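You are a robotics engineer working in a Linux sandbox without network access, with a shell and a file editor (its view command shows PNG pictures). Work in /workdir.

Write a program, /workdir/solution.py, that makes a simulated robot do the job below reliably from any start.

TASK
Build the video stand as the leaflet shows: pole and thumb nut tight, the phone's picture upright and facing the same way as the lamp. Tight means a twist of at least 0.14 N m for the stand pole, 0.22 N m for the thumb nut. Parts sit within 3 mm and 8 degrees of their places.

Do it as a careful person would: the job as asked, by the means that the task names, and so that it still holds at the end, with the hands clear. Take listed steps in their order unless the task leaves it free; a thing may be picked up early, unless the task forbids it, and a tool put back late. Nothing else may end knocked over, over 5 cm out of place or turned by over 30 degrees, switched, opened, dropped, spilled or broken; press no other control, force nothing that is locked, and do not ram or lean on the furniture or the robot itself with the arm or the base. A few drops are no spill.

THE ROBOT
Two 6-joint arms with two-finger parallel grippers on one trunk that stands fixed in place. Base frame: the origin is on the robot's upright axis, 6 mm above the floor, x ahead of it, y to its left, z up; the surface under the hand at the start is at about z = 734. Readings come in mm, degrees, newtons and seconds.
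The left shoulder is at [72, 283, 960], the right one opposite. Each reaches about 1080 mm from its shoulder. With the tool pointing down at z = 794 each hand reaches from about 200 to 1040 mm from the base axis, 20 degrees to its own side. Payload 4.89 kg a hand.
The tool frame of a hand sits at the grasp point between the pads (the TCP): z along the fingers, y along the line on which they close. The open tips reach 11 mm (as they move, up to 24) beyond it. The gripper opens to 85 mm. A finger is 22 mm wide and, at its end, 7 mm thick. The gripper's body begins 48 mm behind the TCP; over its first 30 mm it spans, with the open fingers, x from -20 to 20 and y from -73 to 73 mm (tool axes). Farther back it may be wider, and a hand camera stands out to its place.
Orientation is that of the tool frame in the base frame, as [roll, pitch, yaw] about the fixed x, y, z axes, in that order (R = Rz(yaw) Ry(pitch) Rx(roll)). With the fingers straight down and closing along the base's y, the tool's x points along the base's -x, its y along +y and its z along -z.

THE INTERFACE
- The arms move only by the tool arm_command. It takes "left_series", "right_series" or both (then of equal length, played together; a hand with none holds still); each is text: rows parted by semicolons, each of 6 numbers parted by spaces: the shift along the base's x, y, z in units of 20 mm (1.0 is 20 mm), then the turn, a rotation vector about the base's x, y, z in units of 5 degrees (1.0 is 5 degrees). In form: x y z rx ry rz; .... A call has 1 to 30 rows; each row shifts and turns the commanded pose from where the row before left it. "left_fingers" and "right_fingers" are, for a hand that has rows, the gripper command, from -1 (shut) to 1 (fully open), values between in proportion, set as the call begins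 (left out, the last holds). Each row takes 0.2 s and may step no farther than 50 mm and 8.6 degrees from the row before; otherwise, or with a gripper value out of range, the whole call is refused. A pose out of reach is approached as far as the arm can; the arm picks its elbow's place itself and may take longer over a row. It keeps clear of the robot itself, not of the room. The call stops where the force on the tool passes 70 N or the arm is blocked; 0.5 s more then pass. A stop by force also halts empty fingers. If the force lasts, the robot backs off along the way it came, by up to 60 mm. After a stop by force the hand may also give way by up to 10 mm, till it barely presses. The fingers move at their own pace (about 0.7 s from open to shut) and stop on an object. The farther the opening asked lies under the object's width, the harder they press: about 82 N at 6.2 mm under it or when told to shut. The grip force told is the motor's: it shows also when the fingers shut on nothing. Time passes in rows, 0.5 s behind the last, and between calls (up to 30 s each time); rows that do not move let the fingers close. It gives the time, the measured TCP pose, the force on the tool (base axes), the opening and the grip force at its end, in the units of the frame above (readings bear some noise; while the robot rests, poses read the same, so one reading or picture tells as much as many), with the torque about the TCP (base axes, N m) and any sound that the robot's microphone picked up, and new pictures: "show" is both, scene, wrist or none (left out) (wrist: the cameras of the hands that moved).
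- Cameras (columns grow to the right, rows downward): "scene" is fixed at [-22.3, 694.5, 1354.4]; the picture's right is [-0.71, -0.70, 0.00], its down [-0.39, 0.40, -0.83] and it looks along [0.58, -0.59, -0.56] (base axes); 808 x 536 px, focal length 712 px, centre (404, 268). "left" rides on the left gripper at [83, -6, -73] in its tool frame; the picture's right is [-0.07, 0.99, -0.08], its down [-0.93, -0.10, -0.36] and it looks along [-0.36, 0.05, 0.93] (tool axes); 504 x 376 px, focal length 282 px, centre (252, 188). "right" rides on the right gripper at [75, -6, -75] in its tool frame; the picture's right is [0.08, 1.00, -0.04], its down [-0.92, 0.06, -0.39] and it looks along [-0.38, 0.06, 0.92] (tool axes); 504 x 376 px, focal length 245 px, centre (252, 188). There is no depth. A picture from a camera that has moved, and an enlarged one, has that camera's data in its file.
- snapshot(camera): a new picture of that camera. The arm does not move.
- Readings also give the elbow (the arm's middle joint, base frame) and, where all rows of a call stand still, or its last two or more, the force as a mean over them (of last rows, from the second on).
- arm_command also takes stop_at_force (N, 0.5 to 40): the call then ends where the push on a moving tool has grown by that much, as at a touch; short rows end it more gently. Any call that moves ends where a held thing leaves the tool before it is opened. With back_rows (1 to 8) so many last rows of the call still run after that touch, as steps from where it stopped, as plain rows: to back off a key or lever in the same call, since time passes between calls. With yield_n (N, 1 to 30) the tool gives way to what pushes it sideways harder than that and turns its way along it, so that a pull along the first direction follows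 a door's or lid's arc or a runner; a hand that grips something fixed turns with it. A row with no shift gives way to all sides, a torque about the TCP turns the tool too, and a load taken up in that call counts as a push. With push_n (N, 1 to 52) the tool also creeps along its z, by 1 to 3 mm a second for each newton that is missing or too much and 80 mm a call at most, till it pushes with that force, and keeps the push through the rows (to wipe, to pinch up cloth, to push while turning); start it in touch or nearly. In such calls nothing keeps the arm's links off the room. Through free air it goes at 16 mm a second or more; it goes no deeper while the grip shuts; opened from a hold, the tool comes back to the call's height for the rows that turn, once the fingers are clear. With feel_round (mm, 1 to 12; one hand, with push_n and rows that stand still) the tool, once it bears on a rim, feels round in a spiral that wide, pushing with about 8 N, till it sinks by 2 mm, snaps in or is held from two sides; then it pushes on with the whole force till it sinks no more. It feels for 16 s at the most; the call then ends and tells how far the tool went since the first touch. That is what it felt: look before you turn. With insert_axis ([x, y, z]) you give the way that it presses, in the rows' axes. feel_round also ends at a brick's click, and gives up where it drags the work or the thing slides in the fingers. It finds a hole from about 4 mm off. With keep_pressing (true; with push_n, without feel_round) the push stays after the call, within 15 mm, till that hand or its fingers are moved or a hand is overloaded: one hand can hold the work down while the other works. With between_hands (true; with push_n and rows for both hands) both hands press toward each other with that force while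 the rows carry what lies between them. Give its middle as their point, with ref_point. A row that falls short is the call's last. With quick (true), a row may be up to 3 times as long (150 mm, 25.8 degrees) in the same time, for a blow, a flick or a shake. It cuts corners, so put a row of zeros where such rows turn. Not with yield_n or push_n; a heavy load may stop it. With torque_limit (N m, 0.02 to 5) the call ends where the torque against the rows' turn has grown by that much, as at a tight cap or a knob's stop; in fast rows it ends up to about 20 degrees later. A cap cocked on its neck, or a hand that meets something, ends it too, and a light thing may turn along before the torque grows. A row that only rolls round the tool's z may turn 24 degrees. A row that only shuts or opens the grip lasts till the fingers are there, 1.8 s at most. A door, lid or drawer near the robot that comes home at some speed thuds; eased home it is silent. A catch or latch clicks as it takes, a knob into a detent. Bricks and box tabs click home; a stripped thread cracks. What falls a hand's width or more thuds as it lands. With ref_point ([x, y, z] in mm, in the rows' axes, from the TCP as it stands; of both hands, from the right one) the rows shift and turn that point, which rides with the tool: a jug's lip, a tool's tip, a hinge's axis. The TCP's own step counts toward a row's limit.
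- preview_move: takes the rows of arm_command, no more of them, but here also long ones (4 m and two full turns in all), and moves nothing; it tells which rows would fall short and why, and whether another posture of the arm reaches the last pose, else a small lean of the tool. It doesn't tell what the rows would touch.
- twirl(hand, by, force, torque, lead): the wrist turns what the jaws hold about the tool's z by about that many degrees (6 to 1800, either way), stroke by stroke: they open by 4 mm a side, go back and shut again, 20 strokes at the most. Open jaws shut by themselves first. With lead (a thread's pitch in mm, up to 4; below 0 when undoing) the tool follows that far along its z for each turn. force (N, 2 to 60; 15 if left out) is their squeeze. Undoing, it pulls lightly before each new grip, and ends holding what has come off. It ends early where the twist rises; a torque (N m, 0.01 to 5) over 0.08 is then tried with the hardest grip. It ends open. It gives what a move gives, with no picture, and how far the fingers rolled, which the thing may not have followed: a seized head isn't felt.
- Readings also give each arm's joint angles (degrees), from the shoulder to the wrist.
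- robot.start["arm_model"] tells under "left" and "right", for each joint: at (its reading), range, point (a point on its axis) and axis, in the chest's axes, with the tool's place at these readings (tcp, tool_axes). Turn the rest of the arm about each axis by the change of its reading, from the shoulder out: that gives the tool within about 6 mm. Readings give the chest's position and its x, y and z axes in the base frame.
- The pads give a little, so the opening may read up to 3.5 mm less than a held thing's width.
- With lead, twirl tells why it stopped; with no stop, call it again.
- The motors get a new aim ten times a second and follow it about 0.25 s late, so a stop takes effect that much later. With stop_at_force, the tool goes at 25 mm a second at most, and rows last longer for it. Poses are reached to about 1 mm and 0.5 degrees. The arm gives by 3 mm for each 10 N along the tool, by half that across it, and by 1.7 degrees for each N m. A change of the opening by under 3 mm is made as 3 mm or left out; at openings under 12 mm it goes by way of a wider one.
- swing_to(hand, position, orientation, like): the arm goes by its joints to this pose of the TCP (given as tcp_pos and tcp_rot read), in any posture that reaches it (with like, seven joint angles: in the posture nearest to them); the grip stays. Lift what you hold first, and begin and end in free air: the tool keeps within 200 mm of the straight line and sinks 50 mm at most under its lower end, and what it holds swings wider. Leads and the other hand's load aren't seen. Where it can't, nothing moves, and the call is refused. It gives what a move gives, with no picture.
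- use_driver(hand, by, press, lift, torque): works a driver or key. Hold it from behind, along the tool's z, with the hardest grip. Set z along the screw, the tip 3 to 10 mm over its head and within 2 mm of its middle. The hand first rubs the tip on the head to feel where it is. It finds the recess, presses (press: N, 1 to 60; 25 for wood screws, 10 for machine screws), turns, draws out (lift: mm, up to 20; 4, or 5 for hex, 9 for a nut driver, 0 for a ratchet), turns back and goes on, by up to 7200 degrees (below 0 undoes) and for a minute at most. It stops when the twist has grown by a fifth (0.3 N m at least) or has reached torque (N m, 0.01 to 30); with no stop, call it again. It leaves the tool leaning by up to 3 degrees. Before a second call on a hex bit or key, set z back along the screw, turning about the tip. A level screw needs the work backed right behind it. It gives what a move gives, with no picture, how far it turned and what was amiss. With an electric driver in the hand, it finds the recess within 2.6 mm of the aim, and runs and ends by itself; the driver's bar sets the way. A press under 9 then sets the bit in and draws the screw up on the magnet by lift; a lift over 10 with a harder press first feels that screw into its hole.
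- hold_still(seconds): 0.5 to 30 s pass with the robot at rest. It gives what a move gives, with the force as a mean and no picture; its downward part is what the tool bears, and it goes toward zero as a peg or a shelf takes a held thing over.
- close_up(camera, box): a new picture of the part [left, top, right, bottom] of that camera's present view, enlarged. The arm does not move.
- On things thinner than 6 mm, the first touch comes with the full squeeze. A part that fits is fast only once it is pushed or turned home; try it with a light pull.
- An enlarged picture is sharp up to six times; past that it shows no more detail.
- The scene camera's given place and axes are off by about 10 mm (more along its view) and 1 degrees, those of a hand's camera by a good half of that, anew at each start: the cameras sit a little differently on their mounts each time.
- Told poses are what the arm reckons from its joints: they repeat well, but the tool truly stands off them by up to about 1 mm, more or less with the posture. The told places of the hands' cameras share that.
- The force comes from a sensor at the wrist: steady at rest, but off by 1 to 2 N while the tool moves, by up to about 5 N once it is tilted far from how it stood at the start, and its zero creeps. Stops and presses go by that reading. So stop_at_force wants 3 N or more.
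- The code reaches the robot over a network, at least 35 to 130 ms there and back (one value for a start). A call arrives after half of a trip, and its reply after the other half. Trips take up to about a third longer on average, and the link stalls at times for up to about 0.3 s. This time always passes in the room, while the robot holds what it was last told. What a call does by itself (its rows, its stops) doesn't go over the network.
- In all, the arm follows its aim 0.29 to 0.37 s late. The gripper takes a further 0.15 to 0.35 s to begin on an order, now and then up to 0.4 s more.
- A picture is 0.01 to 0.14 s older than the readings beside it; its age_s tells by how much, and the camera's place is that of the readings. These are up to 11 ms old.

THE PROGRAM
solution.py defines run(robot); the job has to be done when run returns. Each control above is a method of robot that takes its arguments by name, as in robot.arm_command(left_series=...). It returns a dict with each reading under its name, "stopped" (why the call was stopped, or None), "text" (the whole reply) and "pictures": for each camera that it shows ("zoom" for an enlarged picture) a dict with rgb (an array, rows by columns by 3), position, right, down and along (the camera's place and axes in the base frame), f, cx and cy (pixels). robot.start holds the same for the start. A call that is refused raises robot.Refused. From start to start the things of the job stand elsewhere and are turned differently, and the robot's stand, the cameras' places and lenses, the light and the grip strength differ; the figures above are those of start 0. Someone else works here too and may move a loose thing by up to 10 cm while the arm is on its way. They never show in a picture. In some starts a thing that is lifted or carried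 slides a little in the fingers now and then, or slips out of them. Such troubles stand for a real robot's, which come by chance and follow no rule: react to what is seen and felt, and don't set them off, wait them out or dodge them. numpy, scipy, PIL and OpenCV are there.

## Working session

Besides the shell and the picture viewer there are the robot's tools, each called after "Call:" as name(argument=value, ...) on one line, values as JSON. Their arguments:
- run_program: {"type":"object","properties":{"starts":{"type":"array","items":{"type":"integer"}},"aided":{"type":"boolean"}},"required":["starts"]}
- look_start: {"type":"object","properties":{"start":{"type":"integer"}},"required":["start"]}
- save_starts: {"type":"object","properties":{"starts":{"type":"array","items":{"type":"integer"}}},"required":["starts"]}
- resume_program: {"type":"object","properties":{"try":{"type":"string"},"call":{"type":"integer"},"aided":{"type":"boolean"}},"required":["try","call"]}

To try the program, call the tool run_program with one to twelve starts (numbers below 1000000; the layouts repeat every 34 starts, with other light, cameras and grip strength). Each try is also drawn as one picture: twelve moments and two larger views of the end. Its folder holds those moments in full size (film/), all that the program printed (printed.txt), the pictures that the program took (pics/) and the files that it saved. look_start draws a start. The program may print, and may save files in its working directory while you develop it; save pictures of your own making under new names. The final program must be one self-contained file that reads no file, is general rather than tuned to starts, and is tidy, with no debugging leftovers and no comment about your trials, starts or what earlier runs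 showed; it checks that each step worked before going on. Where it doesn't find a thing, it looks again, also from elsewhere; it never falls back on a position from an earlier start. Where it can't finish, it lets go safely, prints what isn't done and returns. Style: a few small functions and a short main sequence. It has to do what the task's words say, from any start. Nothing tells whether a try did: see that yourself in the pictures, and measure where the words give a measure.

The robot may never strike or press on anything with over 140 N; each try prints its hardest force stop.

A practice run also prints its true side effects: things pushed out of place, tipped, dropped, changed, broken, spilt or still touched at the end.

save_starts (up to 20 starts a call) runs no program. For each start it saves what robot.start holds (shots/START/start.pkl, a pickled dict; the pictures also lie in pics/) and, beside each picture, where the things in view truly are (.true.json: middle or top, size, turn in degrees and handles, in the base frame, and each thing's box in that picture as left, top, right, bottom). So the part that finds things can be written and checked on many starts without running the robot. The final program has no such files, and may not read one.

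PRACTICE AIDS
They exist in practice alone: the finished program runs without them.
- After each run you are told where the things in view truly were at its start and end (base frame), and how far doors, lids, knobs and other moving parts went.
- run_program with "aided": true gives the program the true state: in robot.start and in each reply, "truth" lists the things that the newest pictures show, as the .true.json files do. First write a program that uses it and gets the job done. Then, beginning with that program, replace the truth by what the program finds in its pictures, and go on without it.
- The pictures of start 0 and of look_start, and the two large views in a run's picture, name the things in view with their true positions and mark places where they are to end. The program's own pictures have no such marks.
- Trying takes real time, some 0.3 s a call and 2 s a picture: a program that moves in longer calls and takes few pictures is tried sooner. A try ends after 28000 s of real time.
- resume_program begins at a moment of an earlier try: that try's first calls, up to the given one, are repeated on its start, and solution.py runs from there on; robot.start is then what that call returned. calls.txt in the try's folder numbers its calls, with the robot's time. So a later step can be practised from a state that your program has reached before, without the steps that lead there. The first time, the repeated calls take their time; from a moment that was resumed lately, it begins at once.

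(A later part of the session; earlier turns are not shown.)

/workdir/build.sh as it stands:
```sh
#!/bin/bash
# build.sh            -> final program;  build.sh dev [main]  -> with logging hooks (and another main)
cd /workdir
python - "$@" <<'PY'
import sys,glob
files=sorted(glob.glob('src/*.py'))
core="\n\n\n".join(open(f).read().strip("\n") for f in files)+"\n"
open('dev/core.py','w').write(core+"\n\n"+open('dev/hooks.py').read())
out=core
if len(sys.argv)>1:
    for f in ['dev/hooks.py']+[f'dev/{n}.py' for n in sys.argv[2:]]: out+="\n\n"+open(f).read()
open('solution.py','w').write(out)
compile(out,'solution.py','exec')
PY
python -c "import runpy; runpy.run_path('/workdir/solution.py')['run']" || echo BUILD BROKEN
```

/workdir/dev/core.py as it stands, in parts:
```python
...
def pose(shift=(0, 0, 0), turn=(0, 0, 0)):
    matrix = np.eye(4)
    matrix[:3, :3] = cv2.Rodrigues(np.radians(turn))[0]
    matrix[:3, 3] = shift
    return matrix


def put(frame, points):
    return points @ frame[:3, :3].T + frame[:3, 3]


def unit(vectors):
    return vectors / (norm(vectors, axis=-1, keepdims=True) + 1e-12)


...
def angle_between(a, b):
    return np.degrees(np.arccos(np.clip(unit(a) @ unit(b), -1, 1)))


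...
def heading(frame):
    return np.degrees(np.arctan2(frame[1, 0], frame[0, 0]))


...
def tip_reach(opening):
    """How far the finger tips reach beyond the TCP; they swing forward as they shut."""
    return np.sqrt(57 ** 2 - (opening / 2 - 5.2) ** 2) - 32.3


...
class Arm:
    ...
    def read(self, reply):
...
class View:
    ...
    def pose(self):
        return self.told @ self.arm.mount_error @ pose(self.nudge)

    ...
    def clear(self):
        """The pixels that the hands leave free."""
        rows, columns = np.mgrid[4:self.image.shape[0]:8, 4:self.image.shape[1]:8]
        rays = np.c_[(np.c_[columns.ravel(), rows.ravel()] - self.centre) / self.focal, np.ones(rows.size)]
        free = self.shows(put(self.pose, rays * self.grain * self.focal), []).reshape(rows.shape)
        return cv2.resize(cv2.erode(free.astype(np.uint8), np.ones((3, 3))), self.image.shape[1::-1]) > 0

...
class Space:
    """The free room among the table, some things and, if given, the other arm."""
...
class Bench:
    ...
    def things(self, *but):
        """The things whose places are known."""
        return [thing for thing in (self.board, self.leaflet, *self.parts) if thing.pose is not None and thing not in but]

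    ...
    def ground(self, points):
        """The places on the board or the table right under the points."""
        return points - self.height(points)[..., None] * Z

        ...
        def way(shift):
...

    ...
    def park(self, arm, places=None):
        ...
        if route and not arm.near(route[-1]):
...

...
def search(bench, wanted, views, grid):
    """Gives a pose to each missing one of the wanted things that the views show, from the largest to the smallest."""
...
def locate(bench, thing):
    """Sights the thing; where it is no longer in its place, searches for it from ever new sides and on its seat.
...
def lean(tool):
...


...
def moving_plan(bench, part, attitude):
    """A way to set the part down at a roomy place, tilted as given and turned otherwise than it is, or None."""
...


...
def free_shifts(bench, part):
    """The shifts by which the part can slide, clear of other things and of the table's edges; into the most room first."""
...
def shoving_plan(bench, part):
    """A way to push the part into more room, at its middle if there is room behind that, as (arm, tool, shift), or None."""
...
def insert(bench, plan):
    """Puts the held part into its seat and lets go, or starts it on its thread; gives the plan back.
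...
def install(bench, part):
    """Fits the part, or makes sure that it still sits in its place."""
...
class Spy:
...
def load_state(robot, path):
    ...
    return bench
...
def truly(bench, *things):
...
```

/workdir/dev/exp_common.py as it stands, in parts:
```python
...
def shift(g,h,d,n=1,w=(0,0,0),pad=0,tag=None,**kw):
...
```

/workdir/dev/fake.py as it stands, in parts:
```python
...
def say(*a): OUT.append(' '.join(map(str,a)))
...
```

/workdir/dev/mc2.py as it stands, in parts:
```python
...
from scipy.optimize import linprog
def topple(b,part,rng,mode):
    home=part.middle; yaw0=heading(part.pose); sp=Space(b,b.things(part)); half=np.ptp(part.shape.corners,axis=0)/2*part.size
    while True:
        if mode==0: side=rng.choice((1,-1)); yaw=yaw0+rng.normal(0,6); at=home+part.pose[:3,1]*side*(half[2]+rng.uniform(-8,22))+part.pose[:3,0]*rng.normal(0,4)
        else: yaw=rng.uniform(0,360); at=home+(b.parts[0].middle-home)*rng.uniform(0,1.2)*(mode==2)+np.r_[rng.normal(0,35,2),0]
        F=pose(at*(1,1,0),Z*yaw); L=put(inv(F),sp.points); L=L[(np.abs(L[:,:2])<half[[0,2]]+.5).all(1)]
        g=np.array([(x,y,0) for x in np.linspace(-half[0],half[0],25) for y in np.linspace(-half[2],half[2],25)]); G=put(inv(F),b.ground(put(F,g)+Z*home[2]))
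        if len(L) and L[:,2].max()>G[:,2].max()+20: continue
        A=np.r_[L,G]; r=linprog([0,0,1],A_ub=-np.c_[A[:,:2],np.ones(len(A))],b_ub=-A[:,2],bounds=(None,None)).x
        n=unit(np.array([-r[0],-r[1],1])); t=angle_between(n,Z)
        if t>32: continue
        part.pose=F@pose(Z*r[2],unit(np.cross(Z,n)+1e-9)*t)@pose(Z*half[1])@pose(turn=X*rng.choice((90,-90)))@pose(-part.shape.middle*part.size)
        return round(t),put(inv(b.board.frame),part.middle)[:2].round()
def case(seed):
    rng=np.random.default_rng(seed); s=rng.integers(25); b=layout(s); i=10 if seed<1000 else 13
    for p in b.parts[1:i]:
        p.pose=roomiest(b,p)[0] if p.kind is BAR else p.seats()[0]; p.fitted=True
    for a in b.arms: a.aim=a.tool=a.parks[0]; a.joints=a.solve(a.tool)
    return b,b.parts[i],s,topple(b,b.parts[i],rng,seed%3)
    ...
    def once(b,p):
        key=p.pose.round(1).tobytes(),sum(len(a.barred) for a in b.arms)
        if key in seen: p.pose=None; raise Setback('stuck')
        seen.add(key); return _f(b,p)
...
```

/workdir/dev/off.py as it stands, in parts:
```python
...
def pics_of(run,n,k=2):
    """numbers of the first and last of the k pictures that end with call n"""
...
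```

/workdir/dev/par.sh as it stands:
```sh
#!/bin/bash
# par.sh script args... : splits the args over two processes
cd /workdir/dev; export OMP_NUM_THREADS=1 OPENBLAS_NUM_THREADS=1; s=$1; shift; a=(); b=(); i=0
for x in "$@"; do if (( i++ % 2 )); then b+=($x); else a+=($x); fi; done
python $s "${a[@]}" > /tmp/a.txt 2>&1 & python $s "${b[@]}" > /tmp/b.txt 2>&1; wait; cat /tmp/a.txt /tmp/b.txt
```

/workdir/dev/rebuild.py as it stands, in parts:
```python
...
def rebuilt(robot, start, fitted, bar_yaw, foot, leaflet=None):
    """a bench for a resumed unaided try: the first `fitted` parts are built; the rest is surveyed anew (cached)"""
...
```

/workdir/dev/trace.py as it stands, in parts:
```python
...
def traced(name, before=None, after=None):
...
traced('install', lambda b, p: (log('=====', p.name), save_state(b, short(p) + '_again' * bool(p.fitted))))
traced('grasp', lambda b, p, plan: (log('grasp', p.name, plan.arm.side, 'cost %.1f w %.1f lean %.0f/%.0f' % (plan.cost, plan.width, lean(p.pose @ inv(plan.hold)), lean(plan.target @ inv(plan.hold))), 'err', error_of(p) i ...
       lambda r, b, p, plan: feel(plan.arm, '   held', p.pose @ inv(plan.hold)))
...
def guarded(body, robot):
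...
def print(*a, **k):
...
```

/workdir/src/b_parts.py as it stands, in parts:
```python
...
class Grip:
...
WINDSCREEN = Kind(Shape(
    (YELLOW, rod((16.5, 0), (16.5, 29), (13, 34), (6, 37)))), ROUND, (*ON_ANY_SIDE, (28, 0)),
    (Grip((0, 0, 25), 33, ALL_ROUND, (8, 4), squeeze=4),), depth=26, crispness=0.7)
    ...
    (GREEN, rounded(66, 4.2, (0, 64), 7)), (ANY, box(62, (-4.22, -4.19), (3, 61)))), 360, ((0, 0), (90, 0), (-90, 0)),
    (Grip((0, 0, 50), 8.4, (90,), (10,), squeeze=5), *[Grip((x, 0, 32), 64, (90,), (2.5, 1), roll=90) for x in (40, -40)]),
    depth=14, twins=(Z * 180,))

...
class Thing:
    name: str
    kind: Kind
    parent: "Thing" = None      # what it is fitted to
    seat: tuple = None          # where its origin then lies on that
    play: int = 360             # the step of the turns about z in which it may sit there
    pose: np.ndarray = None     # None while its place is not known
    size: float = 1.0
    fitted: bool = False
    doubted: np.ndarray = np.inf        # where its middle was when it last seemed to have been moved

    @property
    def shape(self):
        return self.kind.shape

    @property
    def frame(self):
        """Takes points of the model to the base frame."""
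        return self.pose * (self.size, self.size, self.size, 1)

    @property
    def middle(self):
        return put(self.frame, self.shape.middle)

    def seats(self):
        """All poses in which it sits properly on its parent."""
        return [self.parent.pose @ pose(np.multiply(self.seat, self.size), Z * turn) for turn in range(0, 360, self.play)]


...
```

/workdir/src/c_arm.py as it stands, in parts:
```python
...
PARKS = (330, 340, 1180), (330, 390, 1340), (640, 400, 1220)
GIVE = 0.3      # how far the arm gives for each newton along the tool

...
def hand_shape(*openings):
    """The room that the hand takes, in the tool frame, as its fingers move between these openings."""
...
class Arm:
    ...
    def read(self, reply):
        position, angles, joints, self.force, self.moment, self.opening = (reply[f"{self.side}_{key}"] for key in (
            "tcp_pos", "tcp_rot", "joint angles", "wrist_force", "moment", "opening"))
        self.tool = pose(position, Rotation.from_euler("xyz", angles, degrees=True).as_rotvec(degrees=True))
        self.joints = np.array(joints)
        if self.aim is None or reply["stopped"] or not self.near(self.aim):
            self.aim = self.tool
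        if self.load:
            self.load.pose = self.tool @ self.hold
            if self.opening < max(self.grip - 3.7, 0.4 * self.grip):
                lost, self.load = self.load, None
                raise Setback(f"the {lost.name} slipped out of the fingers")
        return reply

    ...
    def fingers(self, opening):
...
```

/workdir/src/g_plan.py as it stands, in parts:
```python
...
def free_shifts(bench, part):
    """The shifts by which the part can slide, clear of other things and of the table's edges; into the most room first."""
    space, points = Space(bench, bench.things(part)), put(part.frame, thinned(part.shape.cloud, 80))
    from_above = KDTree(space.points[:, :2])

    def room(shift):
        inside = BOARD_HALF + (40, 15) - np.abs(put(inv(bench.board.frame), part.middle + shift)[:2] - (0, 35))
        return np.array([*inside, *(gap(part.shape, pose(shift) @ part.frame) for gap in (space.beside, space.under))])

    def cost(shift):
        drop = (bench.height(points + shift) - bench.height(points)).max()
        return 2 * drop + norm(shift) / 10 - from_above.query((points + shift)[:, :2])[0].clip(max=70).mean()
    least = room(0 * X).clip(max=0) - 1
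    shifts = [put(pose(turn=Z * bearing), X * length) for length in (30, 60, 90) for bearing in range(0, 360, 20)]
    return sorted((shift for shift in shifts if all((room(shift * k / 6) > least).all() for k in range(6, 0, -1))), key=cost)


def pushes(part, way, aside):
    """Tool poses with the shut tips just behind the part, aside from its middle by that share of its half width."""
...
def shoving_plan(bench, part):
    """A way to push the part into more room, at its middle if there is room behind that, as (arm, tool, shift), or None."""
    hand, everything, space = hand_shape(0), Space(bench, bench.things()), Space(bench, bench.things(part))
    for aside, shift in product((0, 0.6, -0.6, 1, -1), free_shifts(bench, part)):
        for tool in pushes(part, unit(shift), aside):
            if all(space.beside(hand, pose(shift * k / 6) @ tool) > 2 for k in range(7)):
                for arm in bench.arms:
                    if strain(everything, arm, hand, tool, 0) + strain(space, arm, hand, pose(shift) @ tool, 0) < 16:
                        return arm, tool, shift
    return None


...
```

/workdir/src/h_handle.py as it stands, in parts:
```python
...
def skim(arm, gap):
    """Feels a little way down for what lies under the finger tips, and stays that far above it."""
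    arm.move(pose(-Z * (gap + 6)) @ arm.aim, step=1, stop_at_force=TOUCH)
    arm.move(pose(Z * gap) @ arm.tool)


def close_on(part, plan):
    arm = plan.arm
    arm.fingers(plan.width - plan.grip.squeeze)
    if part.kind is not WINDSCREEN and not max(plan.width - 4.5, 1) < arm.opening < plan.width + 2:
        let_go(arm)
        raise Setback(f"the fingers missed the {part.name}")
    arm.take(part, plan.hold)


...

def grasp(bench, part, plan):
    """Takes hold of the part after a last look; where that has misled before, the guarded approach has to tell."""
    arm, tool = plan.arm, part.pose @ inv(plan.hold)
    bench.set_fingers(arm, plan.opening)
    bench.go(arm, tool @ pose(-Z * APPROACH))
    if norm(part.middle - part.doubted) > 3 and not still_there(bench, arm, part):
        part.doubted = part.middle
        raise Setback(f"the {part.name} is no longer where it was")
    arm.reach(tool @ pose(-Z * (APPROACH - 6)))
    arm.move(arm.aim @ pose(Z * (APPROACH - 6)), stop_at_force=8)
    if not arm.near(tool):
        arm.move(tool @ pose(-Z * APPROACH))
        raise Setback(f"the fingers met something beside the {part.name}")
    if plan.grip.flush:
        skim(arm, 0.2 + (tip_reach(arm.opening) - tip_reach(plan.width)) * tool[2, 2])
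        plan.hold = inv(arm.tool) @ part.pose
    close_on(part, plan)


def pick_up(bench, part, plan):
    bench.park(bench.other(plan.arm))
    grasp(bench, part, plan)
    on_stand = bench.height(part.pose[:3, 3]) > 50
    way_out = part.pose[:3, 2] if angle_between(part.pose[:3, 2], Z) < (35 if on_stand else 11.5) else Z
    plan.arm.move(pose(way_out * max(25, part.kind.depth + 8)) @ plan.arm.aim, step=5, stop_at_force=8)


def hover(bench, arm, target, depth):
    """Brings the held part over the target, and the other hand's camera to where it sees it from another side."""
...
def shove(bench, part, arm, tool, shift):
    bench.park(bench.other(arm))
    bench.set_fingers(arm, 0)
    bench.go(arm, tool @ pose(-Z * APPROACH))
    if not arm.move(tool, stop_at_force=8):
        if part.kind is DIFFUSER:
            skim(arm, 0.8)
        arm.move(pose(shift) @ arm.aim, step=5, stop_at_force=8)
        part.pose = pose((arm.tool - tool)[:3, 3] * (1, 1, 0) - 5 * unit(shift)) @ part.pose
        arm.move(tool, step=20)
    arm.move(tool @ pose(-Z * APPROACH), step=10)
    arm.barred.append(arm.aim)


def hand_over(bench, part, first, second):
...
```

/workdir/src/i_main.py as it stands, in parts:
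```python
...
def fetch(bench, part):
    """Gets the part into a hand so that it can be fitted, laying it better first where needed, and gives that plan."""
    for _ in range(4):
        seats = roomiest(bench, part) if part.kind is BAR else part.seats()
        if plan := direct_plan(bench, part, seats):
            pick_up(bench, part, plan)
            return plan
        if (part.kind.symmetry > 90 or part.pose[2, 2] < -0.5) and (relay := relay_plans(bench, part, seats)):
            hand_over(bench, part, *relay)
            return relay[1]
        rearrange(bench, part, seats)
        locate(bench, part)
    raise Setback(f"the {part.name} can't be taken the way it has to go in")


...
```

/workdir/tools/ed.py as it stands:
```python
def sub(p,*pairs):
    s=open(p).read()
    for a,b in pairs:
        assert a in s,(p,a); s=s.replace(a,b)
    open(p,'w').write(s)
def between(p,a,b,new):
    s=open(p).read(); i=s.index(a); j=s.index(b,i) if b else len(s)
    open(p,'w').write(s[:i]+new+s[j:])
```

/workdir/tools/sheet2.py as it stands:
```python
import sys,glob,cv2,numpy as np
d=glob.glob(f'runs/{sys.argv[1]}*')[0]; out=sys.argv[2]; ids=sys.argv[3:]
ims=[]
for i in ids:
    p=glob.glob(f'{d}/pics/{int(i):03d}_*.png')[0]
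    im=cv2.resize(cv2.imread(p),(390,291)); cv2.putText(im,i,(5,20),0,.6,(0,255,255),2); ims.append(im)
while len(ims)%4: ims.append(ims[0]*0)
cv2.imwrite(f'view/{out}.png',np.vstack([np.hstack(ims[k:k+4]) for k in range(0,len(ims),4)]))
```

```bash
cd /workdir/dev && cat > t_sh2.py <<'EOF'
from mc2 import *
def show(b,part):
    sh=free_shifts(b,part); R=b.board.pose[:3,:3]
    print(' at',put(inv(b.board.frame),part.middle).round(),'yaw %.0f'%((heading(part.pose)-heading(b.board.pose)+90)%180-90),len(sh),[tuple((s@R)[:2].round().astype(int).tolist()) for s in sh[:8]])
    t=time.time(); w=shoving_plan(b,part)
    if w: print('   ->',w[0].side,'lean %.0f'%lean(w[1]),'tip',put(inv(b.board.frame)@w[1],Z*tip_reach(0)).round(),'shift',(w[2]@R).round(),'%.0fs'%(time.time()-t))
    return w
b=load_state(NS(Refused=KeyboardInterrupt),'/workdir/runs/067_start244735/state_amber_diffuser.pkl'); d=b.parts[10]
p=moving_plan(b,d,d.pose); print('grip',p and p.grip); show(b,d)
for seed in map(int,sys.argv[1:]):
    b,part,s,_=case(seed); print(seed,_)
    for k in range(3):
        w=show(b,part)
        if not w: break
        part.pose=pose(w[2]-5*unit(w[2]))@part.pose
EOF
python t_sh2.py 1014 1052 1005
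```

```text
grip None
 at [168. -73.  14.] yaw 1 9 [(-24, 17), (-58, 16), (-29, 8), (-17, 25), (-49, 35), (-7, 29), (3, 30), (-73, 52)]
   -> right lean 45 tip [216. -50.  21.] shift [-58.  16.   0.] 6s
1014 (11, array([234.,  43.]))
 at [234.  43.  24.] yaw -4 5 [(-30, 1), (-60, 3), (-90, 4), (30, -1), (60, -3)]
   -> right lean 0 tip [316.  40.  18.] shift [-30.   1.  -0.] 0s
 at [207.  45.  24.] yaw -4 5 [(-30, 1), (-60, 3), (30, -1), (90, -4), (60, -3)]
   -> left lean 0 tip [289.  41.  18.] shift [-30.   1.  -0.] 0s
 at [181.  46.  24.] yaw -4 4 [(-30, 1), (30, -1), (60, -3), (90, -4)]
   -> left lean 0 tip [262.  42.  18.] shift [-30.   1.  -0.] 0s
1052 (15, array([204.,  69.]))
 at [204.  69.  27.] yaw -7 3 [(-30, -2), (29, -8), (30, 2)]
   -> right lean 45 tip [287.  75.  24.] shift [-30.  -2.   0.] 0s
 at [179.  67.  27.] yaw -7 3 [(29, -8), (30, 2), (60, 4)]
   -> left lean 45 tip [103.  89.  24.] shift [29. -8. -0.] 1s
 at [203.  61.  27.] yaw -7 6 [(-29, 8), (30, 2), (-30, -2), (27, 12), (60, 4), (90, 7)]
   -> right lean 0 tip [282.  38.  18.] shift [-29.   8.   0.] 0s
1005 (15, array([233.,  61.]))
 at [233.  61.  25.] yaw -1 6 [(-60, 2), (-30, 1), (-90, 3), (90, -3), (30, -1), (60, -2)]
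   -> right lean 0 tip [314.  58.  18.] shift [-60.   2.   0.] 0s
 at [174.  64.  25.] yaw -1 7 [(-30, 1), (-29, -9), (-60, 2), (30, -1), (28, -11), (60, -2), (90, -3)]
   -> left lean 0 tip [255.  61.  18.] shift [-30.   1.   0.] 0s
 at [148.  65.  25.] yaw -1 6 [(-30, 1), (30, -1), (28, -11), (-29, -9), (60, -2), (90, -3)]
   -> left lean 0 tip [229.  62.  18.] shift [-30.   1.   0.] 0s
```

```bash
cd /workdir && grep -h "slipped" runs/0{40,41,58,64}_*/printed.txt | sort | uniq -c; grep -l "slipped" runs/0{40,41,58,64}_*/printed.txt; grep -h "Trying.*slipped" runs/0[23]?_*/printed.txt | sort | uniq -c; python - <<'EOF'
import sys,re; sys.path.insert(0,'tools')
from ed import sub
sub('src/b_parts.py',("""    (Grip((0, 0, 50), 8.4, (90,), (10,), squeeze=5), *[Grip((x, 0, 32), 64, (90,), (2.5, 1), roll=90) for x in (40, -40)]),
""","""    (Grip((0, 0, 50), 8.4, (90,), (10,), squeeze=5), *[Grip((x, 0, 32), 64, (90,), (2.5, 1), roll=90) for x in (40, -40)],
     *[Grip((x, 0, 32), 64, (90,), (8, 6), roll=roll) for x in (0, 40, -40) for roll in (78, 102)]),
"""))
EOF
./build.sh; time dev/par.sh mc2.py 1014 1050 1052 1005 1011 1023 1035 1053 1059
```

```text
      3 Trying again: the amber diffuser slipped out of the fingers.
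      1 Trying again: the lamp battery slipped out of the fingers.
      4 Trying again: the stand pole slipped out of the fingers.
runs/040_start321089/printed.txt
runs/041_start115290/printed.txt
runs/041_start20153/printed.txt
runs/041_start604600/printed.txt
runs/058_start640058/printed.txt
runs/064_start192124/printed.txt
runs/064_start244735/printed.txt
      2 Trying again: the amber diffuser slipped out of the fingers.
      3 Trying again: the cross bar slipped out of the fingers.
      1 Trying again: the demo phone slipped out of the fingers.
      1 Trying again: the lamp battery slipped out of the fingers.
      2 Trying again: the lamp's riser slipped out of the fingers.
      1 Trying again: the microphone holder slipped out of the fingers.
      1 Trying again: the stand pole slipped out of the fingers.
      1 Trying again: the thumb nut slipped out of the fingers.
      1 Trying again: the video lamp slipped out of the fingers.
1014 14 11 [234.  43.] foot 225  SHOVE SHOVE r11.4 14/14 DOWN RELAY l3.2 11/45 r1.7 45/15 11s  11s
1052 16 15 [204.  69.] foot 159 FAIL SHOVE SHOVE SHOVE SHOVE !the demo phone can't be taken the way it has to go in. SHOVE SHOVE SHOVE SHOVE !the demo phone can't be t 188s
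1035 4 0 [235. 146.] foot 174  SHOVE SHOVE RELAY l5.5 0/45 r1.8 45/15 5/15
1059 16 11 [231.  40.] foot 184 FAIL SHOVE SHOVE SHOVE SHOVE !the demo phone can't be taken the way it has to go in. SHOVE SHOVE SHOVE SHOVE !the demo phone can't be t  65s
1050 8 13 [226.  42.] foot 175 FAIL SHOVE SHOVE SHOVE SHOVE !the demo phone can't be taken the way it has to go in. SHOVE SHOVE SHOVE SHOVE !the demo phone can't be t 187s
1053 7 0 [232. 145.] foot 275  SHOVE SHOVE RELAY r5.2 0/45 l1.8 45/15 5/15
real	4m41.430s
user	8m7.277s
sys	0m0.816s
```

```bash
cd /workdir && for f in $(grep -l "Trying.*slipped" runs/0[23]?_*/printed.txt); do echo "## $f"; grep -v " fit " $f | grep -B3 "Trying.*slipped" | grep -v "^--" | cut -c1-150 | grep -v "^Trying"; done 2>&1 | head -70
```

```text
## runs/023_start9/printed.txt
[  459| 132|c105]    held d [-0.9 -0.5  2.4] F [-2.2, 1.2, 5.7] M [-0.08, -0.12, -0.08] open 25.0 30.1
[  461| 132|c106] set_down stand pole [627.  221.  754.6] tilt 0
[  463| 132|c107]    < arm_command [] stopped in row 5 (left hand): the held thing left the tool; the commanded pose is now the measured one
## runs/026_start0/printed.txt
[  682| 155|c191] grasp cross bar left cost 1.2 w 31.3 lean 0/0 err [-1.2 -0.7 -0.   0.2  0. ]
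[  695| 155|c201]    held d [-0.2  0.2  0.6] F [-1.7, 0.4, 1.2] M [-0.03, -0.22, -0.01] open 31.6 79.5
[  696| 155|c202]    < arm_command ['stop_at_force'] stopped in row 5 (left hand): the held thing left the tool; the commanded pose is now the measure
## runs/026_start9/printed.txt
[ 1515| 180|c633] grasp demo phone right cost 0.5 w 8.1 lean 0/0 err [ 0.8  0.9 -2.4 -0.5  0. ]
[ 1526| 180|c641]    held d [-0.1 -0.1  0.5] F [-0.5, 0.2, 1.3] M [-0.05, -0.06, 0.01] open 8.0 23.2
[ 1533| 181|c643]    < arm_command [] stopped in row 5 (right hand): the held thing left the tool; the commanded pose is now the measured one
## runs/028_start1/printed.txt
[ 1030| 155|c316] grasp thumb nut left cost 1.8 w 29.8 lean 0/0 err [-0.6 -0.3 -0.2  0.   0. ]
[ 1040| 156|c323]    held d [-0.1 -0.2 -0.4] F [-0.6, -0.3, 1.0] M [0.05, -0.1, -0.01] open 30.0 54.7
[ 1045| 156|c325]    < arm_command [] stopped in row 5 (left hand): the held thing left the tool; the commanded pose is now the measured one
## runs/030_start6/printed.txt
[  697| 125|c182] grasp cross bar left cost 1.7 w 30.8 lean 0/0 err [-1.6 -0.2 -0.2  0.3  0. ]
[  710| 125|c192]    held d [-0.2 -0.2  0.3] F [0.1, -0.1, 0.3] M [0.04, 0.02, 0.01] open 31.2 60.9
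[  713| 125|c193]    < arm_command ['stop_at_force'] stopped in row 7 (left hand): the held thing left the tool; the commanded pose is now the measure
[ 1708| 157|c597] grasp lamp battery right cost 4.0 w 34.1 lean 15/15 err [-0.   0.6 -0.1 -0.6  0. ]
[ 1718| 157|c607]    held d [ 0.6 -0.1  0.6] F [-1.1, 0.0, 0.3] M [0.01, -0.17, 0.01] open 34.8 67.8
[ 1725| 157|c609]    < arm_command [] heard: thud | stopped in row 13 (right hand): the held thing left the tool; the commanded pose is now the measur
## runs/034_start13/printed.txt
[ 1396| 138|c470] grasp video lamp left cost 0.3 w 67.2 lean 0/0 err [ 1.6 -0.3 -0.1  0.2  0. ]
[ 1407| 138|c480]    held d [-0.5 -0.1 -0.1] F [-0.3, 0.2, 0.0] M [-0.04, -0.05, 0.02] open 67.2 44.2
[ 1413| 138|c482]    < arm_command [] stopped in row 8 (left hand): the held thing left the tool; the commanded pose is now the measured one
## runs/035_start13/printed.txt
[ 1229| 136|c397] grasp lamp's riser right cost 1.3 w 19.2 lean 0/0 err [ 0.  -0.4  1.  -0.3  0. ]
[ 1247| 137|c408]    held d [-0.9  0.   0.1] F [0.3, 0.8, 0.6] M [-0.14, 0.02, 0.0] open 19.2 34.3
[ 1254| 137|c410]    < arm_command [] stopped in row 6 (right hand): the held thing left the tool; the commanded pose is now the measured one
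## runs/035_start22/printed.txt
[  712| 144|c186] grasp cross bar left cost 1.5 w 29.9 lean 0/0 err [-0.9 -0.5  0.7 -0.2  0. ]
[  726| 144|c194]    held d [-0.1 -0.4 -0.8] F [-0.4, -0.2, 0.5] M [0.09, -0.05, 0.01] open 30.0 87.9
[  728| 144|c195]    < arm_command ['stop_at_force'] stopped in row 5 (left hand): the held thing left the tool; the commanded pose is now the measure
## runs/037_start13/printed.txt
[  276|  25|c569]    held d [ 0.   0.  -0.3] F [0.3, 0.9, 1.2] M [-0.16, 0.04, 0.0] open 19.2 44.9
[  279|  25|c570] set_down lamp's riser [428.6  51.1 763.4] tilt 90
[  282|  25|c571]    < arm_command [] stopped in row 4 (right hand): the held thing left the tool; the commanded pose is now the measured one
[  691|  57|c798] grasp microphone holder right cost 1.3 w 26.9 lean 0/0 err [0.2 0.1 0.5 3.2 0. ]
[  701|  58|c806]    held d [ 0.   0.4 -0.2] F [-0.5, 0.0, 1.2] M [0.0, -0.09, -0.01] open 25.9 43.6
[  705|  58|c808]    < arm_command [] stopped in row 5 (right hand): the held thing left the tool; the commanded pose is now the measured one
## runs/038_start24/printed.txt
[ 1573| 178|c530] grasp amber diffuser right cost 3.3 w 2.8 lean 7/0 err [-0.7 -0.6 -0.3 -0.1 -0.2]
[ 1585| 178|c538]    held d [ 0.   0.3 -0.3] F [1.1, -1.0, 0.1] M [0.13, 0.19, -0.01] open 2.9 32.1
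[ 1588| 178|c539]    < arm_command ['stop_at_force'] stopped in row 8 (right hand): the held thing left the tool; the commanded pose is now the measur
## runs/039_start30/printed.txt
[ 1878| 195|c591] grasp amber diffuser right cost 12.6 w 58.8 lean 1/45 err [-1.1  0.6  0.1  0.  -0.5]
[ 1890| 195|c598]    held d [-0.3 -0.3  0.2] F [-0.4, 0.4, 0.8] M [-0.06, -0.08, 0.01] open 58.5 47.8
[ 1893| 195|c599]    < arm_command ['stop_at_force'] stopped in row 7 (right hand): the held thing left the tool; the commanded pose is now the measur
```

```bash
cd /workdir && python - <<'EOF'
import sys,re; sys.path.insert(0,'tools')
s=open('dev/mc2.py').read()
a=s.index("def topple"); z=s.index("def case")
s=s[:a]+'''def rest(b,part,at,yaw,face):
    sp=Space(b,b.things(part)); half=np.ptp(part.shape.corners,axis=0)/2*part.size
    F=pose(at*(1,1,0),Z*yaw); L=put(inv(F),sp.points); L=L[(np.abs(L[:,:2])<half[[0,2]]-.5).all(1)]
    g=np.array([(x,y,0) for x in np.linspace(-half[0],half[0],25) for y in np.linspace(-half[2],half[2],25)]); G=put(inv(F),b.ground(put(F,g)+Z*at[2]))
    if len(L) and L[:,2].max()>G[:,2].max()+20: return
    A=np.r_[L,G]; r=linprog([0,0,1],A_ub=-np.c_[A[:,:2],np.ones(len(A))],b_ub=-A[:,2],bounds=(None,None)).x
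    n=unit(np.array([-r[0],-r[1],1])); t=angle_between(n,Z)
    if t>32: return
    part.pose=F@pose(Z*r[2],unit(np.cross(Z,n)+1e-9)*t)@pose(Z*half[1])@pose(turn=X*face)@pose(-part.shape.middle*part.size)
    return round(t),put(inv(b.board.frame),part.middle)[:2].round()
def topple(b,part,rng,mode):
    home=part.middle; yaw0=heading(part.pose); P=part.pose; half=np.ptp(part.shape.corners,axis=0)/2*part.size
    while True:
        if mode==0: side=rng.choice((1,-1)); yaw=yaw0+rng.normal(0,6); at=home+P[:3,1]*side*(half[2]+rng.uniform(-8,22))+P[:3,0]*rng.normal(0,4)
        else: yaw=rng.uniform(0,360); at=home+(b.parts[0].middle-home)*rng.uniform(0,1.2)*(mode==2)+np.r_[rng.normal(0,35,2),0]
        if r:=rest(b,part,at,yaw,rng.choice((90,-90))): return r
_sh=core.shove
def shove(b,part,*a):
    _sh(b,part,*a); r=rest(b,part,part.middle,np.degrees(np.arctan2(part.pose[1,0],part.pose[0,0])),90*np.sign(part.pose[2,1])); say(r and '%d/%d,%d'%(r[0],*r[1]))
core.shove=shove
'''+s[z:]
s=s.replace("if key in seen:","if key in seen or len(seen)>1:")
open('dev/mc2.py','w').write(s)
EOF
time dev/par.sh mc2.py $(seq 1000 1089)
```

```text
1014 14 11 [234.  43.] foot 225  SHOVE 12/207,46 SHOVE 10/181,47 r14.1 14/14 DOWN RELAY l3.1 10/45 r1.7 45/15 9s 5 9s
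1050 8 13 [226.  42.] foot 175 FAIL SHOVE 13/202,40 SHOVE 12/226,44 SHOVE 12/201,41 SHOVE 12/226,46 !the demo phone can't be taken the way it has to go in. SHOVE 12/2  19s
1074 13 0 [236. 150.] foot 245  SHOVE 0/210,146 SHOVE 0/185,142 RELAY r4.5 0/45 l1.3 45/15 5/15
1035 4 0 [235. 146.] foot 174  SHOVE 0/209,147 SHOVE 0/184,149 RELAY l5.5 0/45 r1.8 45/15 5/15
1053 7 0 [232. 145.] foot 275  SHOVE 0/205,147 SHOVE 0/178,148 RELAY r5.2 0/45 l1.8 45/15 5/15
1059 16 11 [231.  40.] foot 184  SHOVE 11/256,43 SHOVE 11/231,42 SHOVE 2/256,44 RELAY r9.1 2/45 l1.4 45/15 5/15
real	2m58.419s
user	5m10.927s
sys	0m0.379s
```

```bash
cd /workdir && cat > dev/main_z.py <<'EOF'
def body(robot):
    b=rebuilt(robot,244735,10,-137,(707,-80,768),dict(centre=[1004,-103,875],yaw=-90))
    def limit(*a):
        if Spy.n>330: raise KeyError('enough')
    traced('fetch',limit)
    for p in b.parts[10:11]:
        install(b,p); truly(b,p)
    for a in 2*b.arms: b.park(a)
    BENCH.clear()
def run(robot): guarded(body, Spy(robot))
EOF
./build.sh dev trace rebuild main_z
```

```text
(no output)
```

Call:
resume_program(try="064_start244735", call=569, aided=true)

```text
start 244735: the program ran to its end; ended at 1883 s after 361 calls; force stops 0; side effects: none; picture: runs/069_start244735/film.png
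truly, at the start (base frame, mm): stand foot middle [705.0, -80.0, 768.0], turned 133.0 degrees; cross bar middle [562.0, -86.0, 760.0], turned -70.0 degrees; riser middle [487.0, 146.0, 774.0], turned 135.0 degrees; riser middle [766.0, -214.0, 774.0], turned -35.0 degrees; phone cradle middle [684.0, 120.0, 770.0], turned 146.0 degrees; demo phone middle [765.0, -320.0, 786.0], turned 96.0 degrees; video lamp middle [741.0, 305.0, 761.0], turned -138.0 degrees; amber diffuser middle [557.0, -276.0, 783.0], turned -84.0 degrees; lamp battery middle [799.0, -328.0, 783.0], turned 87.0 degrees; microphone holder middle [706.0, -188.0, 772.0], turned -45.0 degrees; microphone middle [713.0, -496.0, 775.0], turned -56.0 degrees; windscreen middle [656.0, -427.0, 772.0]; stand pole middle [450.0, 87.0, 759.0], turned -43.0 degrees; thumb nut middle [779.0, -167.0, 762.0], turned -15.0 degrees; beige work board middle [648.0, -99.0, 755.0], turned -84.0 degrees
truly, at the end (base frame, mm): stand foot middle [707.0, -80.0, 768.0], turned 153.0 degrees; cross bar middle [693.0, -65.0, 837.0], turned -137.0 degrees; riser middle [784.0, -10.0, 852.0], turned 135.0 degrees; riser middle [630.0, -152.0, 852.0], turned -47.0 degrees; phone cradle middle [675.0, -46.0, 848.0], turned -138.0 degrees; demo phone middle [765.0, -320.0, 786.0], turned 96.0 degrees; video lamp middle [787.0, -13.0, 890.0], turned -137.0 degrees; amber diffuser middle [593.0, -274.0, 756.0], turned -81.0 degrees; lamp battery middle [799.0, -328.0, 783.0], turned 87.0 degrees; microphone holder middle [630.0, -151.0, 877.0], turned -137.0 degrees; microphone middle [630.0, -151.0, 909.0], turned -51.0 degrees; windscreen middle [656.0, -426.0, 772.0]; stand pole middle [707.0, -80.0, 813.0], turned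 161.0 degrees; thumb nut middle [707.0, -80.0, 851.0], turned -107.0 degrees; beige work board middle [649.0, -99.0, 755.0], turned -84.0 degrees
~~~~~^^^^^^^^^^^^^
  File "solution.py", line 1955, in g
    if before: before(*a, **k)
               ~~~~~~^^^^^^^^^
  File "solution.py", line 2075, in limit
    if Spy.n>330: raise KeyError('enough')
                  ^^^^^^^^^^^^^^^^^^^^^^^^
KeyError: 'enough'
------------------------------------------------------------------------------------------------------------------------------------------------------------------------------------------------------------------------------------------------------------------------------------------------------------------------------------------------------------------------------------------------------------------------------------------------------------------------------------------------------------------------------------------------------------------------------------------------------------------------------------------------------------------------------------------------------------------------------------------------------------------------------------------------------------------------------------------------------------------------------------------------------------------------------------------------------------------------------------------------------------------------------------------------------------------------------------------------------------------------------------------------------------------------------------------------------------------------------------------------------------------------------------------------------------------------------------------------------------------------------------------------------------------------------------------------------------------------------------------------------------------------------------------------------------------------------------------------------------------------------------------------------------------------------------------------------------------------------------------------------------------------------------------------------------------------------------------------------------------------
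[  621|  89|c361] VERDICT BAD ['amber diffuser', 'lamp battery', 'windscreen', 'demo phone?'] | fuser 360.0/90 ttery 331.3/0 creen 319.7/0 yaw 0 turns [153.0, 161.0, -107.0] were []
EVENTS CRASH c59 shove c123 shove c154 the fingers missed the amber diffuser. c186 the amber diffuser and its place don't look as they should. c277 shove c294 shove c311 shove c328 shove c346 the amber diffuser can't be taken the way it has to go in.
```

```bash
cd /workdir && grep -v " fit " runs/069_start244735/printed.txt | cut -c1-200 | head -50
```

```text
[    4|   1|c2] sweep (0, 90, 180, -90)
[   46|   3|c46] k 0.9971150894454223
[   63|  12|c47] STATE rebuilt
[   63|  12|c47] ===== amber diffuser
[   63|  12|c47] STATE amber_diffuser
[   78|  13|c59]    sight amber diffuser 2 views [-0.1 -0.4  1.2  0.   0. ]
[   84|  19|c59] shove amber diffuser right lean 45 [-15.6  88.6   0. ] [-0.1 -0.4  1.2  0.   0. ]
[  101|  19|c64]      pull d [-0.1  0.5 -0.1] F [0.7, 6.3, -2.0] M [-0.55, 0.31, 0.64] open 0.0 32.1
[  118|  19|c69]    err amber diffuser [-14.8  84.    1.2   0.    0. ] tilt 90.0 [754.0, 757.0]
[  134|  23|c77]    sight amber diffuser 2 views LOST
[  134|  23|c77] sweep [ 25 125 -75]
[  186|  27|c123]    sight amber diffuser 2 views [-0.1 -0.   1.   0.   0. ]
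[  190|  30|c123] shove amber diffuser right lean 45 [ 15. -26.   0.] [-0.1 -0.   1.   0.   0. ]
[  204|  31|c128]      pull d [ 0.5  1.2 -0.5] F [0.9, 6.3, -0.1] M [-0.52, 0.13, 0.6] open 0.0 21.0
[  213|  31|c133]    err amber diffuser [4.1 1.1 1.  0.  0. ] tilt 90.0 [754.0, 757.0]
[  223|  31|c140]    sight amber diffuser 2 views [-0.1  0.4  1.3  0.   0. ]
[  224|  31|c140] hand_over amber diffuser
[  224|  32|c140] grasp amber diffuser right cost 11.6 w 61.8 lean 15/52 err [-0.1  0.4  1.3  0.   0. ]
[  236|  32|c150]      pull d [-1.6  0.3  2.7] F [0.0, 2.6, 0.9] M [-0.27, 0.02, 0.09] open 72.4 0.0
Trying again: the fingers missed the amber diffuser.
[  261|  33|c167]    sight amber diffuser 2 views [-0.2  0.6  1.1  0.   0. ]
[  261|  34|c167] hand_over amber diffuser
[  261|  34|c167] grasp amber diffuser right cost 11.5 w 61.8 lean 15/52 err [-0.2  0.6  1.1  0.   0. ]
[  273|  34|c176]      pull d [0.1 1.1 4.5] F [-0.1, 2.7, 0.7] M [-0.35, 0.02, 0.12] open 72.4 0.1
[  277|  34|c178]    < arm_command ['right_fingers'] stopped in row 1 (right hand): the held thing left the tool; the commanded pose is now the measured one
[  277|  34|c178]    held d [ 0.8 -0.2  2.2] F [0.3, 3.3, -0.9] M [-0.38, 0.09, 0.12] open 57.5 0.3
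Trying again: the amber diffuser and its place don't look as they should.
[  289|  35|c186] set_down amber diffuser [616.6  18.1 755.8] tilt 0
[  297|  35|c189] set_down amber diffuser [616.6  18.1 755.8] tilt 0
[  302|  35|c192] set_down amber diffuser [616.6  18.1 755.8] tilt 0
[  307|  36|c195] set_down amber diffuser [616.6  18.1 755.8] tilt 0
[  376|  43|c231]    sight amber diffuser 2 views LOST
[  376|  43|c231] sweep [ 25 125 -75]
[  426|  48|c277]    sight amber diffuser 2 views [ 0.4  0.4  1.2  0.  -0. ]
[  432|  54|c277] shove amber diffuser right lean 45 [-10.4  59.1   0. ] [ 0.4  0.4  1.2  0.  -0. ]
[  447|  54|c282]      pull d [-0.3 -0.8  4.2] F [0.4, 6.7, -0.3] M [-0.58, 0.22, 0.69] open 0.0 32.5
[  457|  54|c287]    err amber diffuser [-0.2 13.4  1.2  0.  -0. ] tilt 90.0 [754.0, 757.0]
[  466|  54|c294]    sight amber diffuser 2 views [-0.4  1.1  1.2  0.   0.1]
[  477|  66|c294] shove amber diffuser right lean 25 [ 5.2 29.5  0. ] [-0.4  1.1  1.2  0.   0.1]
[  496|  66|c299]      pull d [-1.8 -1.8  1.5] F [0.7, 4.9, -0.5] M [-0.57, 0.17, 0.31] open 0.0 32.4
[  505|  66|c304]    err amber diffuser [0.4 7.8 1.2 0.  0.1] tilt 90.1 [754.0, 757.0]
[  513|  66|c311]    sight amber diffuser 2 views [-0.1 -0.5  1.   0.   0.2]
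[  525|  78|c311] shove amber diffuser right lean 25 [ 5.2 29.5  0. ] [-0.1 -0.5  1.   0.   0.2]
[  544|  78|c316]      pull d [-0.7 -0.3  1.1] F [0.1, 4.7, -0.5] M [-0.51, 0.06, 0.3] open 0.0 32.2
[  552|  78|c321]    err amber diffuser [ 3.7 23.4  1.   0.   0.2] tilt 90.2 [754.0, 757.0]
[  563|  81|c328]    sight amber diffuser 2 views [-0.2 -0.1  1.2  0.   0.1]
[  569|  87|c328] shove amber diffuser right lean 45 [-10.4  59.1   0. ] [-0.2 -0.1  1.2  0.   0.1]
[  584|  87|c333]      pull d [ 0.4 -0.9 -0.2] F [0.5, 6.3, -1.5] M [-0.55, 0.24, 0.65] open 0.0 29.3
[  593|  87|c338]    err amber diffuser [-0.8  6.6  1.2  0.   0.1] tilt 90.1 [754.0, 757.0]
[  605|  87|c346]    sight amber diffuser 2 views [-0.2  0.3  1.1  0.   0.1]
```

```bash
cd /workdir && for f in $(grep -l "left the tool" runs/0*/printed.txt); do grep -v " fit " $f | grep -A1 "left the tool" | grep -v "^--" | paste - - | grep -v "slipped" | cut -c1-110,160-260 | sed "s|^|${f:5:14} |"; done | head -20; cd dev; python - <<'EOF'
from off import *
r='069_start244735'
calls=[(int(l.split()[0]),l.split()[3]) for l in open(f'/workdir/runs/{r}/calls.txt')]
print([ (n-569,pics_of(r,n,1)[0]) for n,k in calls if k=='close_up' and n-569 in (56,59,120,123,137,140,145,146,164,167,171,172,291,294)])
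EOF
```

```text
061_start64005 [ 1656|  15|c75]    < arm_command ['right_fingers'] stopped in row 1 (right hand): the held thing left the too656|  15|c75] RESULT gap 1.8 sq 8 stopped in row 1 (right hand): the held thing left the tool; the co
061_start64005 [ 1657|  15|c76] lifted d [319.7  -1.6 787.5] F [-0.2, 1.1, 0.6] M [-0.12, 0.0, -0.03] open 53.6 0.0	
063_start51924 [ 1034| 128|c472]    < arm_command [] stopped in row 17 (right hand): the held thing left the tool; the comman] RESULT 0.8/5:lipped out of the fingers
069_start24473 [  277|  34|c178]    < arm_command ['right_fingers'] stopped in row 1 (right hand): the held thing left the to 277|  34|c178]    held d [ 0.8 -0.2  2.2] F [0.3, 3.3, -0.9] M [-0.38, 0.09, 0.12] open 57.5 0.3
[(56, 674), (59, 677), (120, 739), (123, 742), (137, 756), (140, 759), (164, 783), (167, 786), (171, 790), (291, 913), (294, 916)]
```

```bash
cd /workdir && python tools/sheet2.py 069 s069 674 677 739 742 756 759 783 786 790 913 916
```

```text
(no output)
```

View /workdir/view/s069.png

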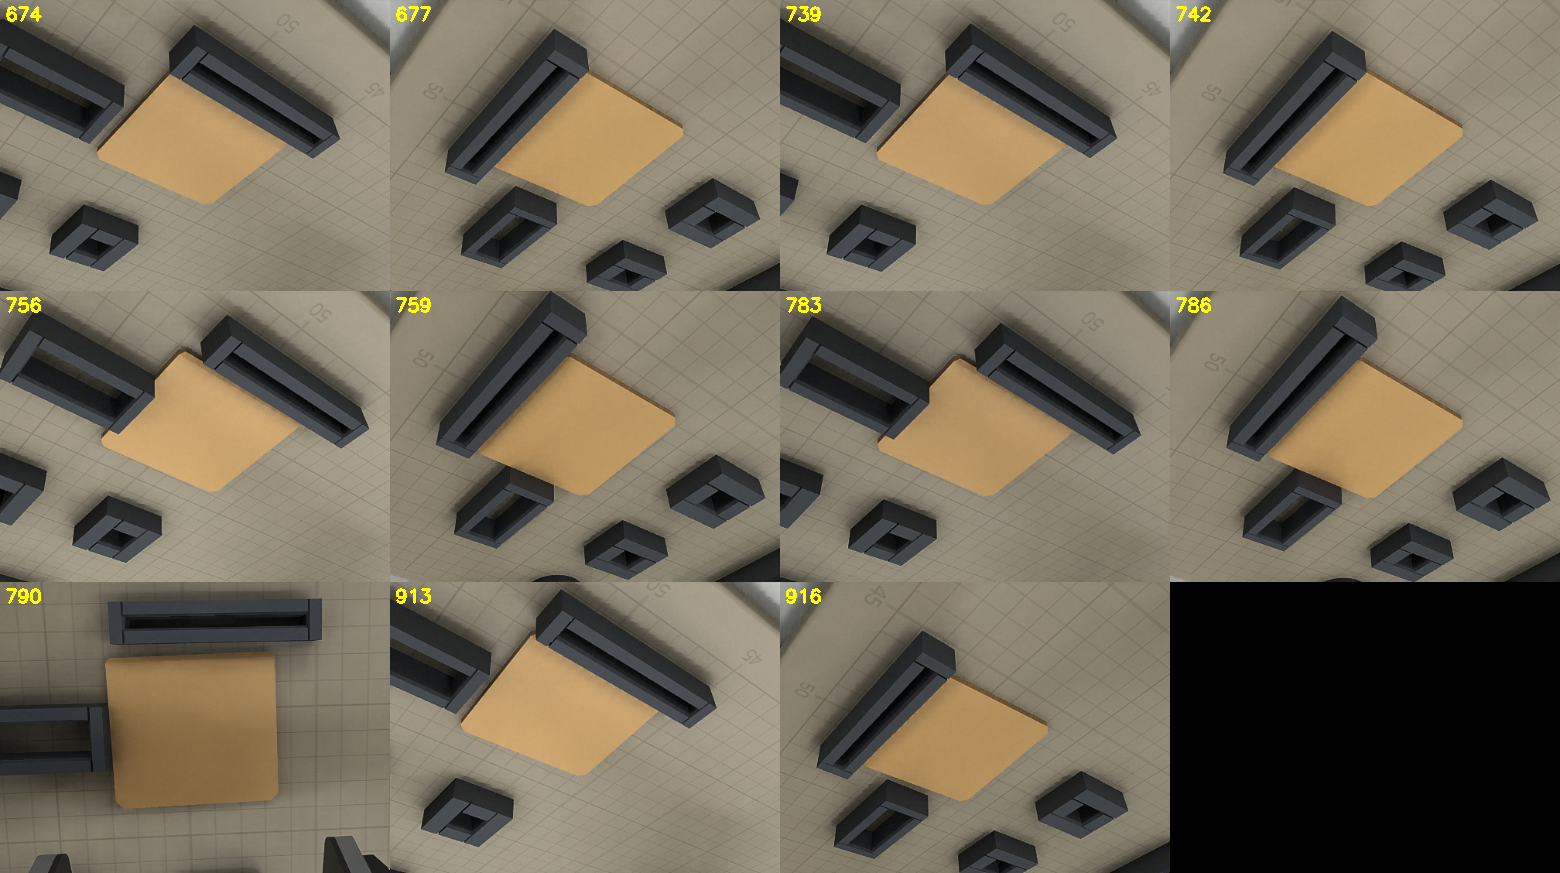

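```bash
cd /workdir && python - <<'EOF'
import sys,re; sys.path.insert(0,'tools')
from ed import sub
def func(text,name): return re.search(r'^def %s\(.*?(?=^def )'%name,text,re.S|re.M).group(0)
g=open('src/g_plan.py').read()
sub('src/g_plan.py',(func(g,'pushes'),'''def pushes(part, way, slants, aside):
    """Tool poses with the shut tips just behind the part, aside from its middle by that share of its half width."""
    points, corners = put(part.frame, part.shape.cloud), hand_shape(0).corners
    level, side = points[:, 2].min() + np.clip(0.45 * np.ptp(points[:, 2]), 3, 5), np.cross(Z, way)
    lane = np.interp(aside, (-1, 1), ((points @ side).min(), (points @ side).max()))
    rear = (points @ way)[np.abs(points @ side - lane) < 12].min()
    for gap, slant, bearing, roll in product((14, 10), slants, range(0, 360, 30), range(0, 360, 90)):
        if slant or not roll:
            tool = pose(turn=Z * (bearing + np.degrees(np.arctan2(way[1], way[0])))) @ pose(turn=Y * (180 - slant))
            tips = put(tool @ pose(turn=Z * roll), corners[corners[:, 2] > 0])
            lowest = tips[tips[:, 2] < tips[:, 2].min() + 0.5].mean(0)
            yield pose(lane * side + (rear - gap) * way + level * Z - lowest) @ tool @ pose(turn=Z * roll)


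'''),
("""    for aside, shift in product((0, 0.6, -0.6, 1, -1), free_shifts(bench, part)):
        for tool in pushes(part, unit(shift), aside):
""","""    for slants, aside, shift in product(((0,), (25, 45, 60)), (0, 0.6, -0.6, 1, -1), free_shifts(bench, part)):
        for tool in pushes(part, unit(shift), slants, aside):
"""),
("""    shifts = [put(pose(turn=Z * bearing), X * length) for length in (30, 60, 90) for bearing in range(0, 360, 20)]
    return sorted((shift""","""    bearings = heading(bench.board.pose) + np.arange(0, 360, 18)
    shifts = [put(pose(turn=Z * bearing), X * length) for length in (30, 60, 90) for bearing in bearings]
    return sorted((shift"""))
sub('src/b_parts.py',("""    doubted: np.ndarray = np.inf        # where""","""    misses: int = 0             # how often in a row it has not come along when picked up
    doubted: np.ndarray = np.inf        # where"""))
sub('src/c_arm.py',("if self.opening < max(self.grip - 3.7, 0.4 * self.grip):",'if self.opening < max(self.grip - 3.7, 0.4 * self.grip) or LOST in str(reply["stopped"]):'),
("GIVE = 0.3 ",'LOST = "left the tool"      # in the reason for a stop\nGIVE = 0.3 '))
sub('src/h_handle.py',("""    arm.fingers(plan.width - plan.grip.squeeze)
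    if part.kind is not WINDSCREEN and not""","""    lost = LOST in str(arm.fingers(plan.width - plan.grip.squeeze))
    if lost or part.kind is not WINDSCREEN and not"""),
("""    grasp(bench, part, plan)
    on_stand""","""    part.misses += 1
    grasp(bench, part, plan)
    on_stand"""),
("""@ plan.arm.aim, step=5, stop_at_force=8)

""","""@ plan.arm.aim, step=5, stop_at_force=8)
    part.misses = 0

"""),
("""    arm.barred.append(arm.aim)
""","""    arm.barred.append(arm.aim)
    part.misses = 0
"""),
("(gap + 6)","(gap + 8)"))
sub('src/i_main.py',('''and gives that plan."""
    for _ in range(4):''','''and gives that plan."""
    if part.misses > 1 and abs(part.pose[2, 2]) < 0.7 and (way := shoving_plan(bench, part)):
        shove(bench, part, *way)
        locate(bench, part)
    for _ in range(4):'''))
EOF
./build.sh; cd dev; python t_sh2.py; cat t_shove.py | head -20
```

```text
grip None
 at [168. -73.  14.] yaw 1 13 [(-24, 18), (-57, 19), (-29, 9), (-18, 24), (-49, 35), (-60, 0), (-90, 0), (-9, 29)]
   -> left lean 0 tip [123. -91.  15.] shift [ 9. 29.  0.] 1s
from off import *
b=load_state(NS(Refused=KeyboardInterrupt),'/workdir/runs/038_start25/state_thumb_nut.pkl'); print('bar',heading(b.parts[2].pose))
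b=load_state(NS(Refused=KeyboardInterrupt),'/workdir/runs/038_start25/state_windscreen.pkl')
p=b.parts[12]; t=time.time(); print(p.middle,put(inv(b.board.frame),p.middle),put(inv(b.parts[2].frame),p.middle),[s[:2].round().tolist() for s in free_shifts(b,p)])
print(shoving_plan(b,p),time.time()-t)
```

```bash
cd /workdir && python - <<'EOF'
import sys,re; sys.path.insert(0,'tools')
from ed import sub
def func(text,name): return re.search(r'^def %s\(.*?(?=^def )'%name,text,re.S|re.M).group(0)
g=open('src/g_plan.py').read()
sub('src/g_plan.py',(func(g,'pushes'),'''def pushes(part, shift, slants, aside):
    """Tool poses with the shut tips just behind the part, aside from its middle by that share of its half width.

    There are none where the tips would only graze it.
    """
    course = pose(part.middle, Z * np.degrees(np.arctan2(shift[1], shift[0])))
    (along, across, up), corners = put(inv(course) @ part.frame, part.shape.cloud).T, hand_shape(0).corners
    lane, level = np.interp(aside, (-1, 1), (across.min(), across.max())), up.min() + np.clip(0.45 * np.ptp(up), 3, 5)
    met, rear = (along[np.abs(across - lane) < within].min() for within in (7, 12))
    for gap, slant, bearing, roll in product((14, 10), slants, range(0, 360, 30), range(0, 360, 90)):
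        if met < 0.4 * along.min() and (slant or not roll):
            attitude = pose(turn=Z * bearing) @ pose(turn=Y * (180 - slant)) @ pose(turn=Z * roll)
            tips = put(attitude, corners[corners[:, 2] > 0])
            yield course @ pose((rear - gap, lane, level) - tips[tips[:, 2] < tips[:, 2].min() + 0.5].mean(0)) @ attitude


'''),("pushes(part, unit(shift), slants","pushes(part, shift, slants"))
EOF
./build.sh dev trace rebuild main_z; cd dev; python t_sh2.py
```

```text
grip None
 at [168. -73.  14.] yaw 1 13 [(-24, 18), (-57, 19), (-29, 9), (-18, 24), (-49, 35), (-60, 0), (-90, 0), (-9, 29)]
   -> right lean 0 tip [213. -44.  15.] shift [-60.   0.  -0.] 1s
```

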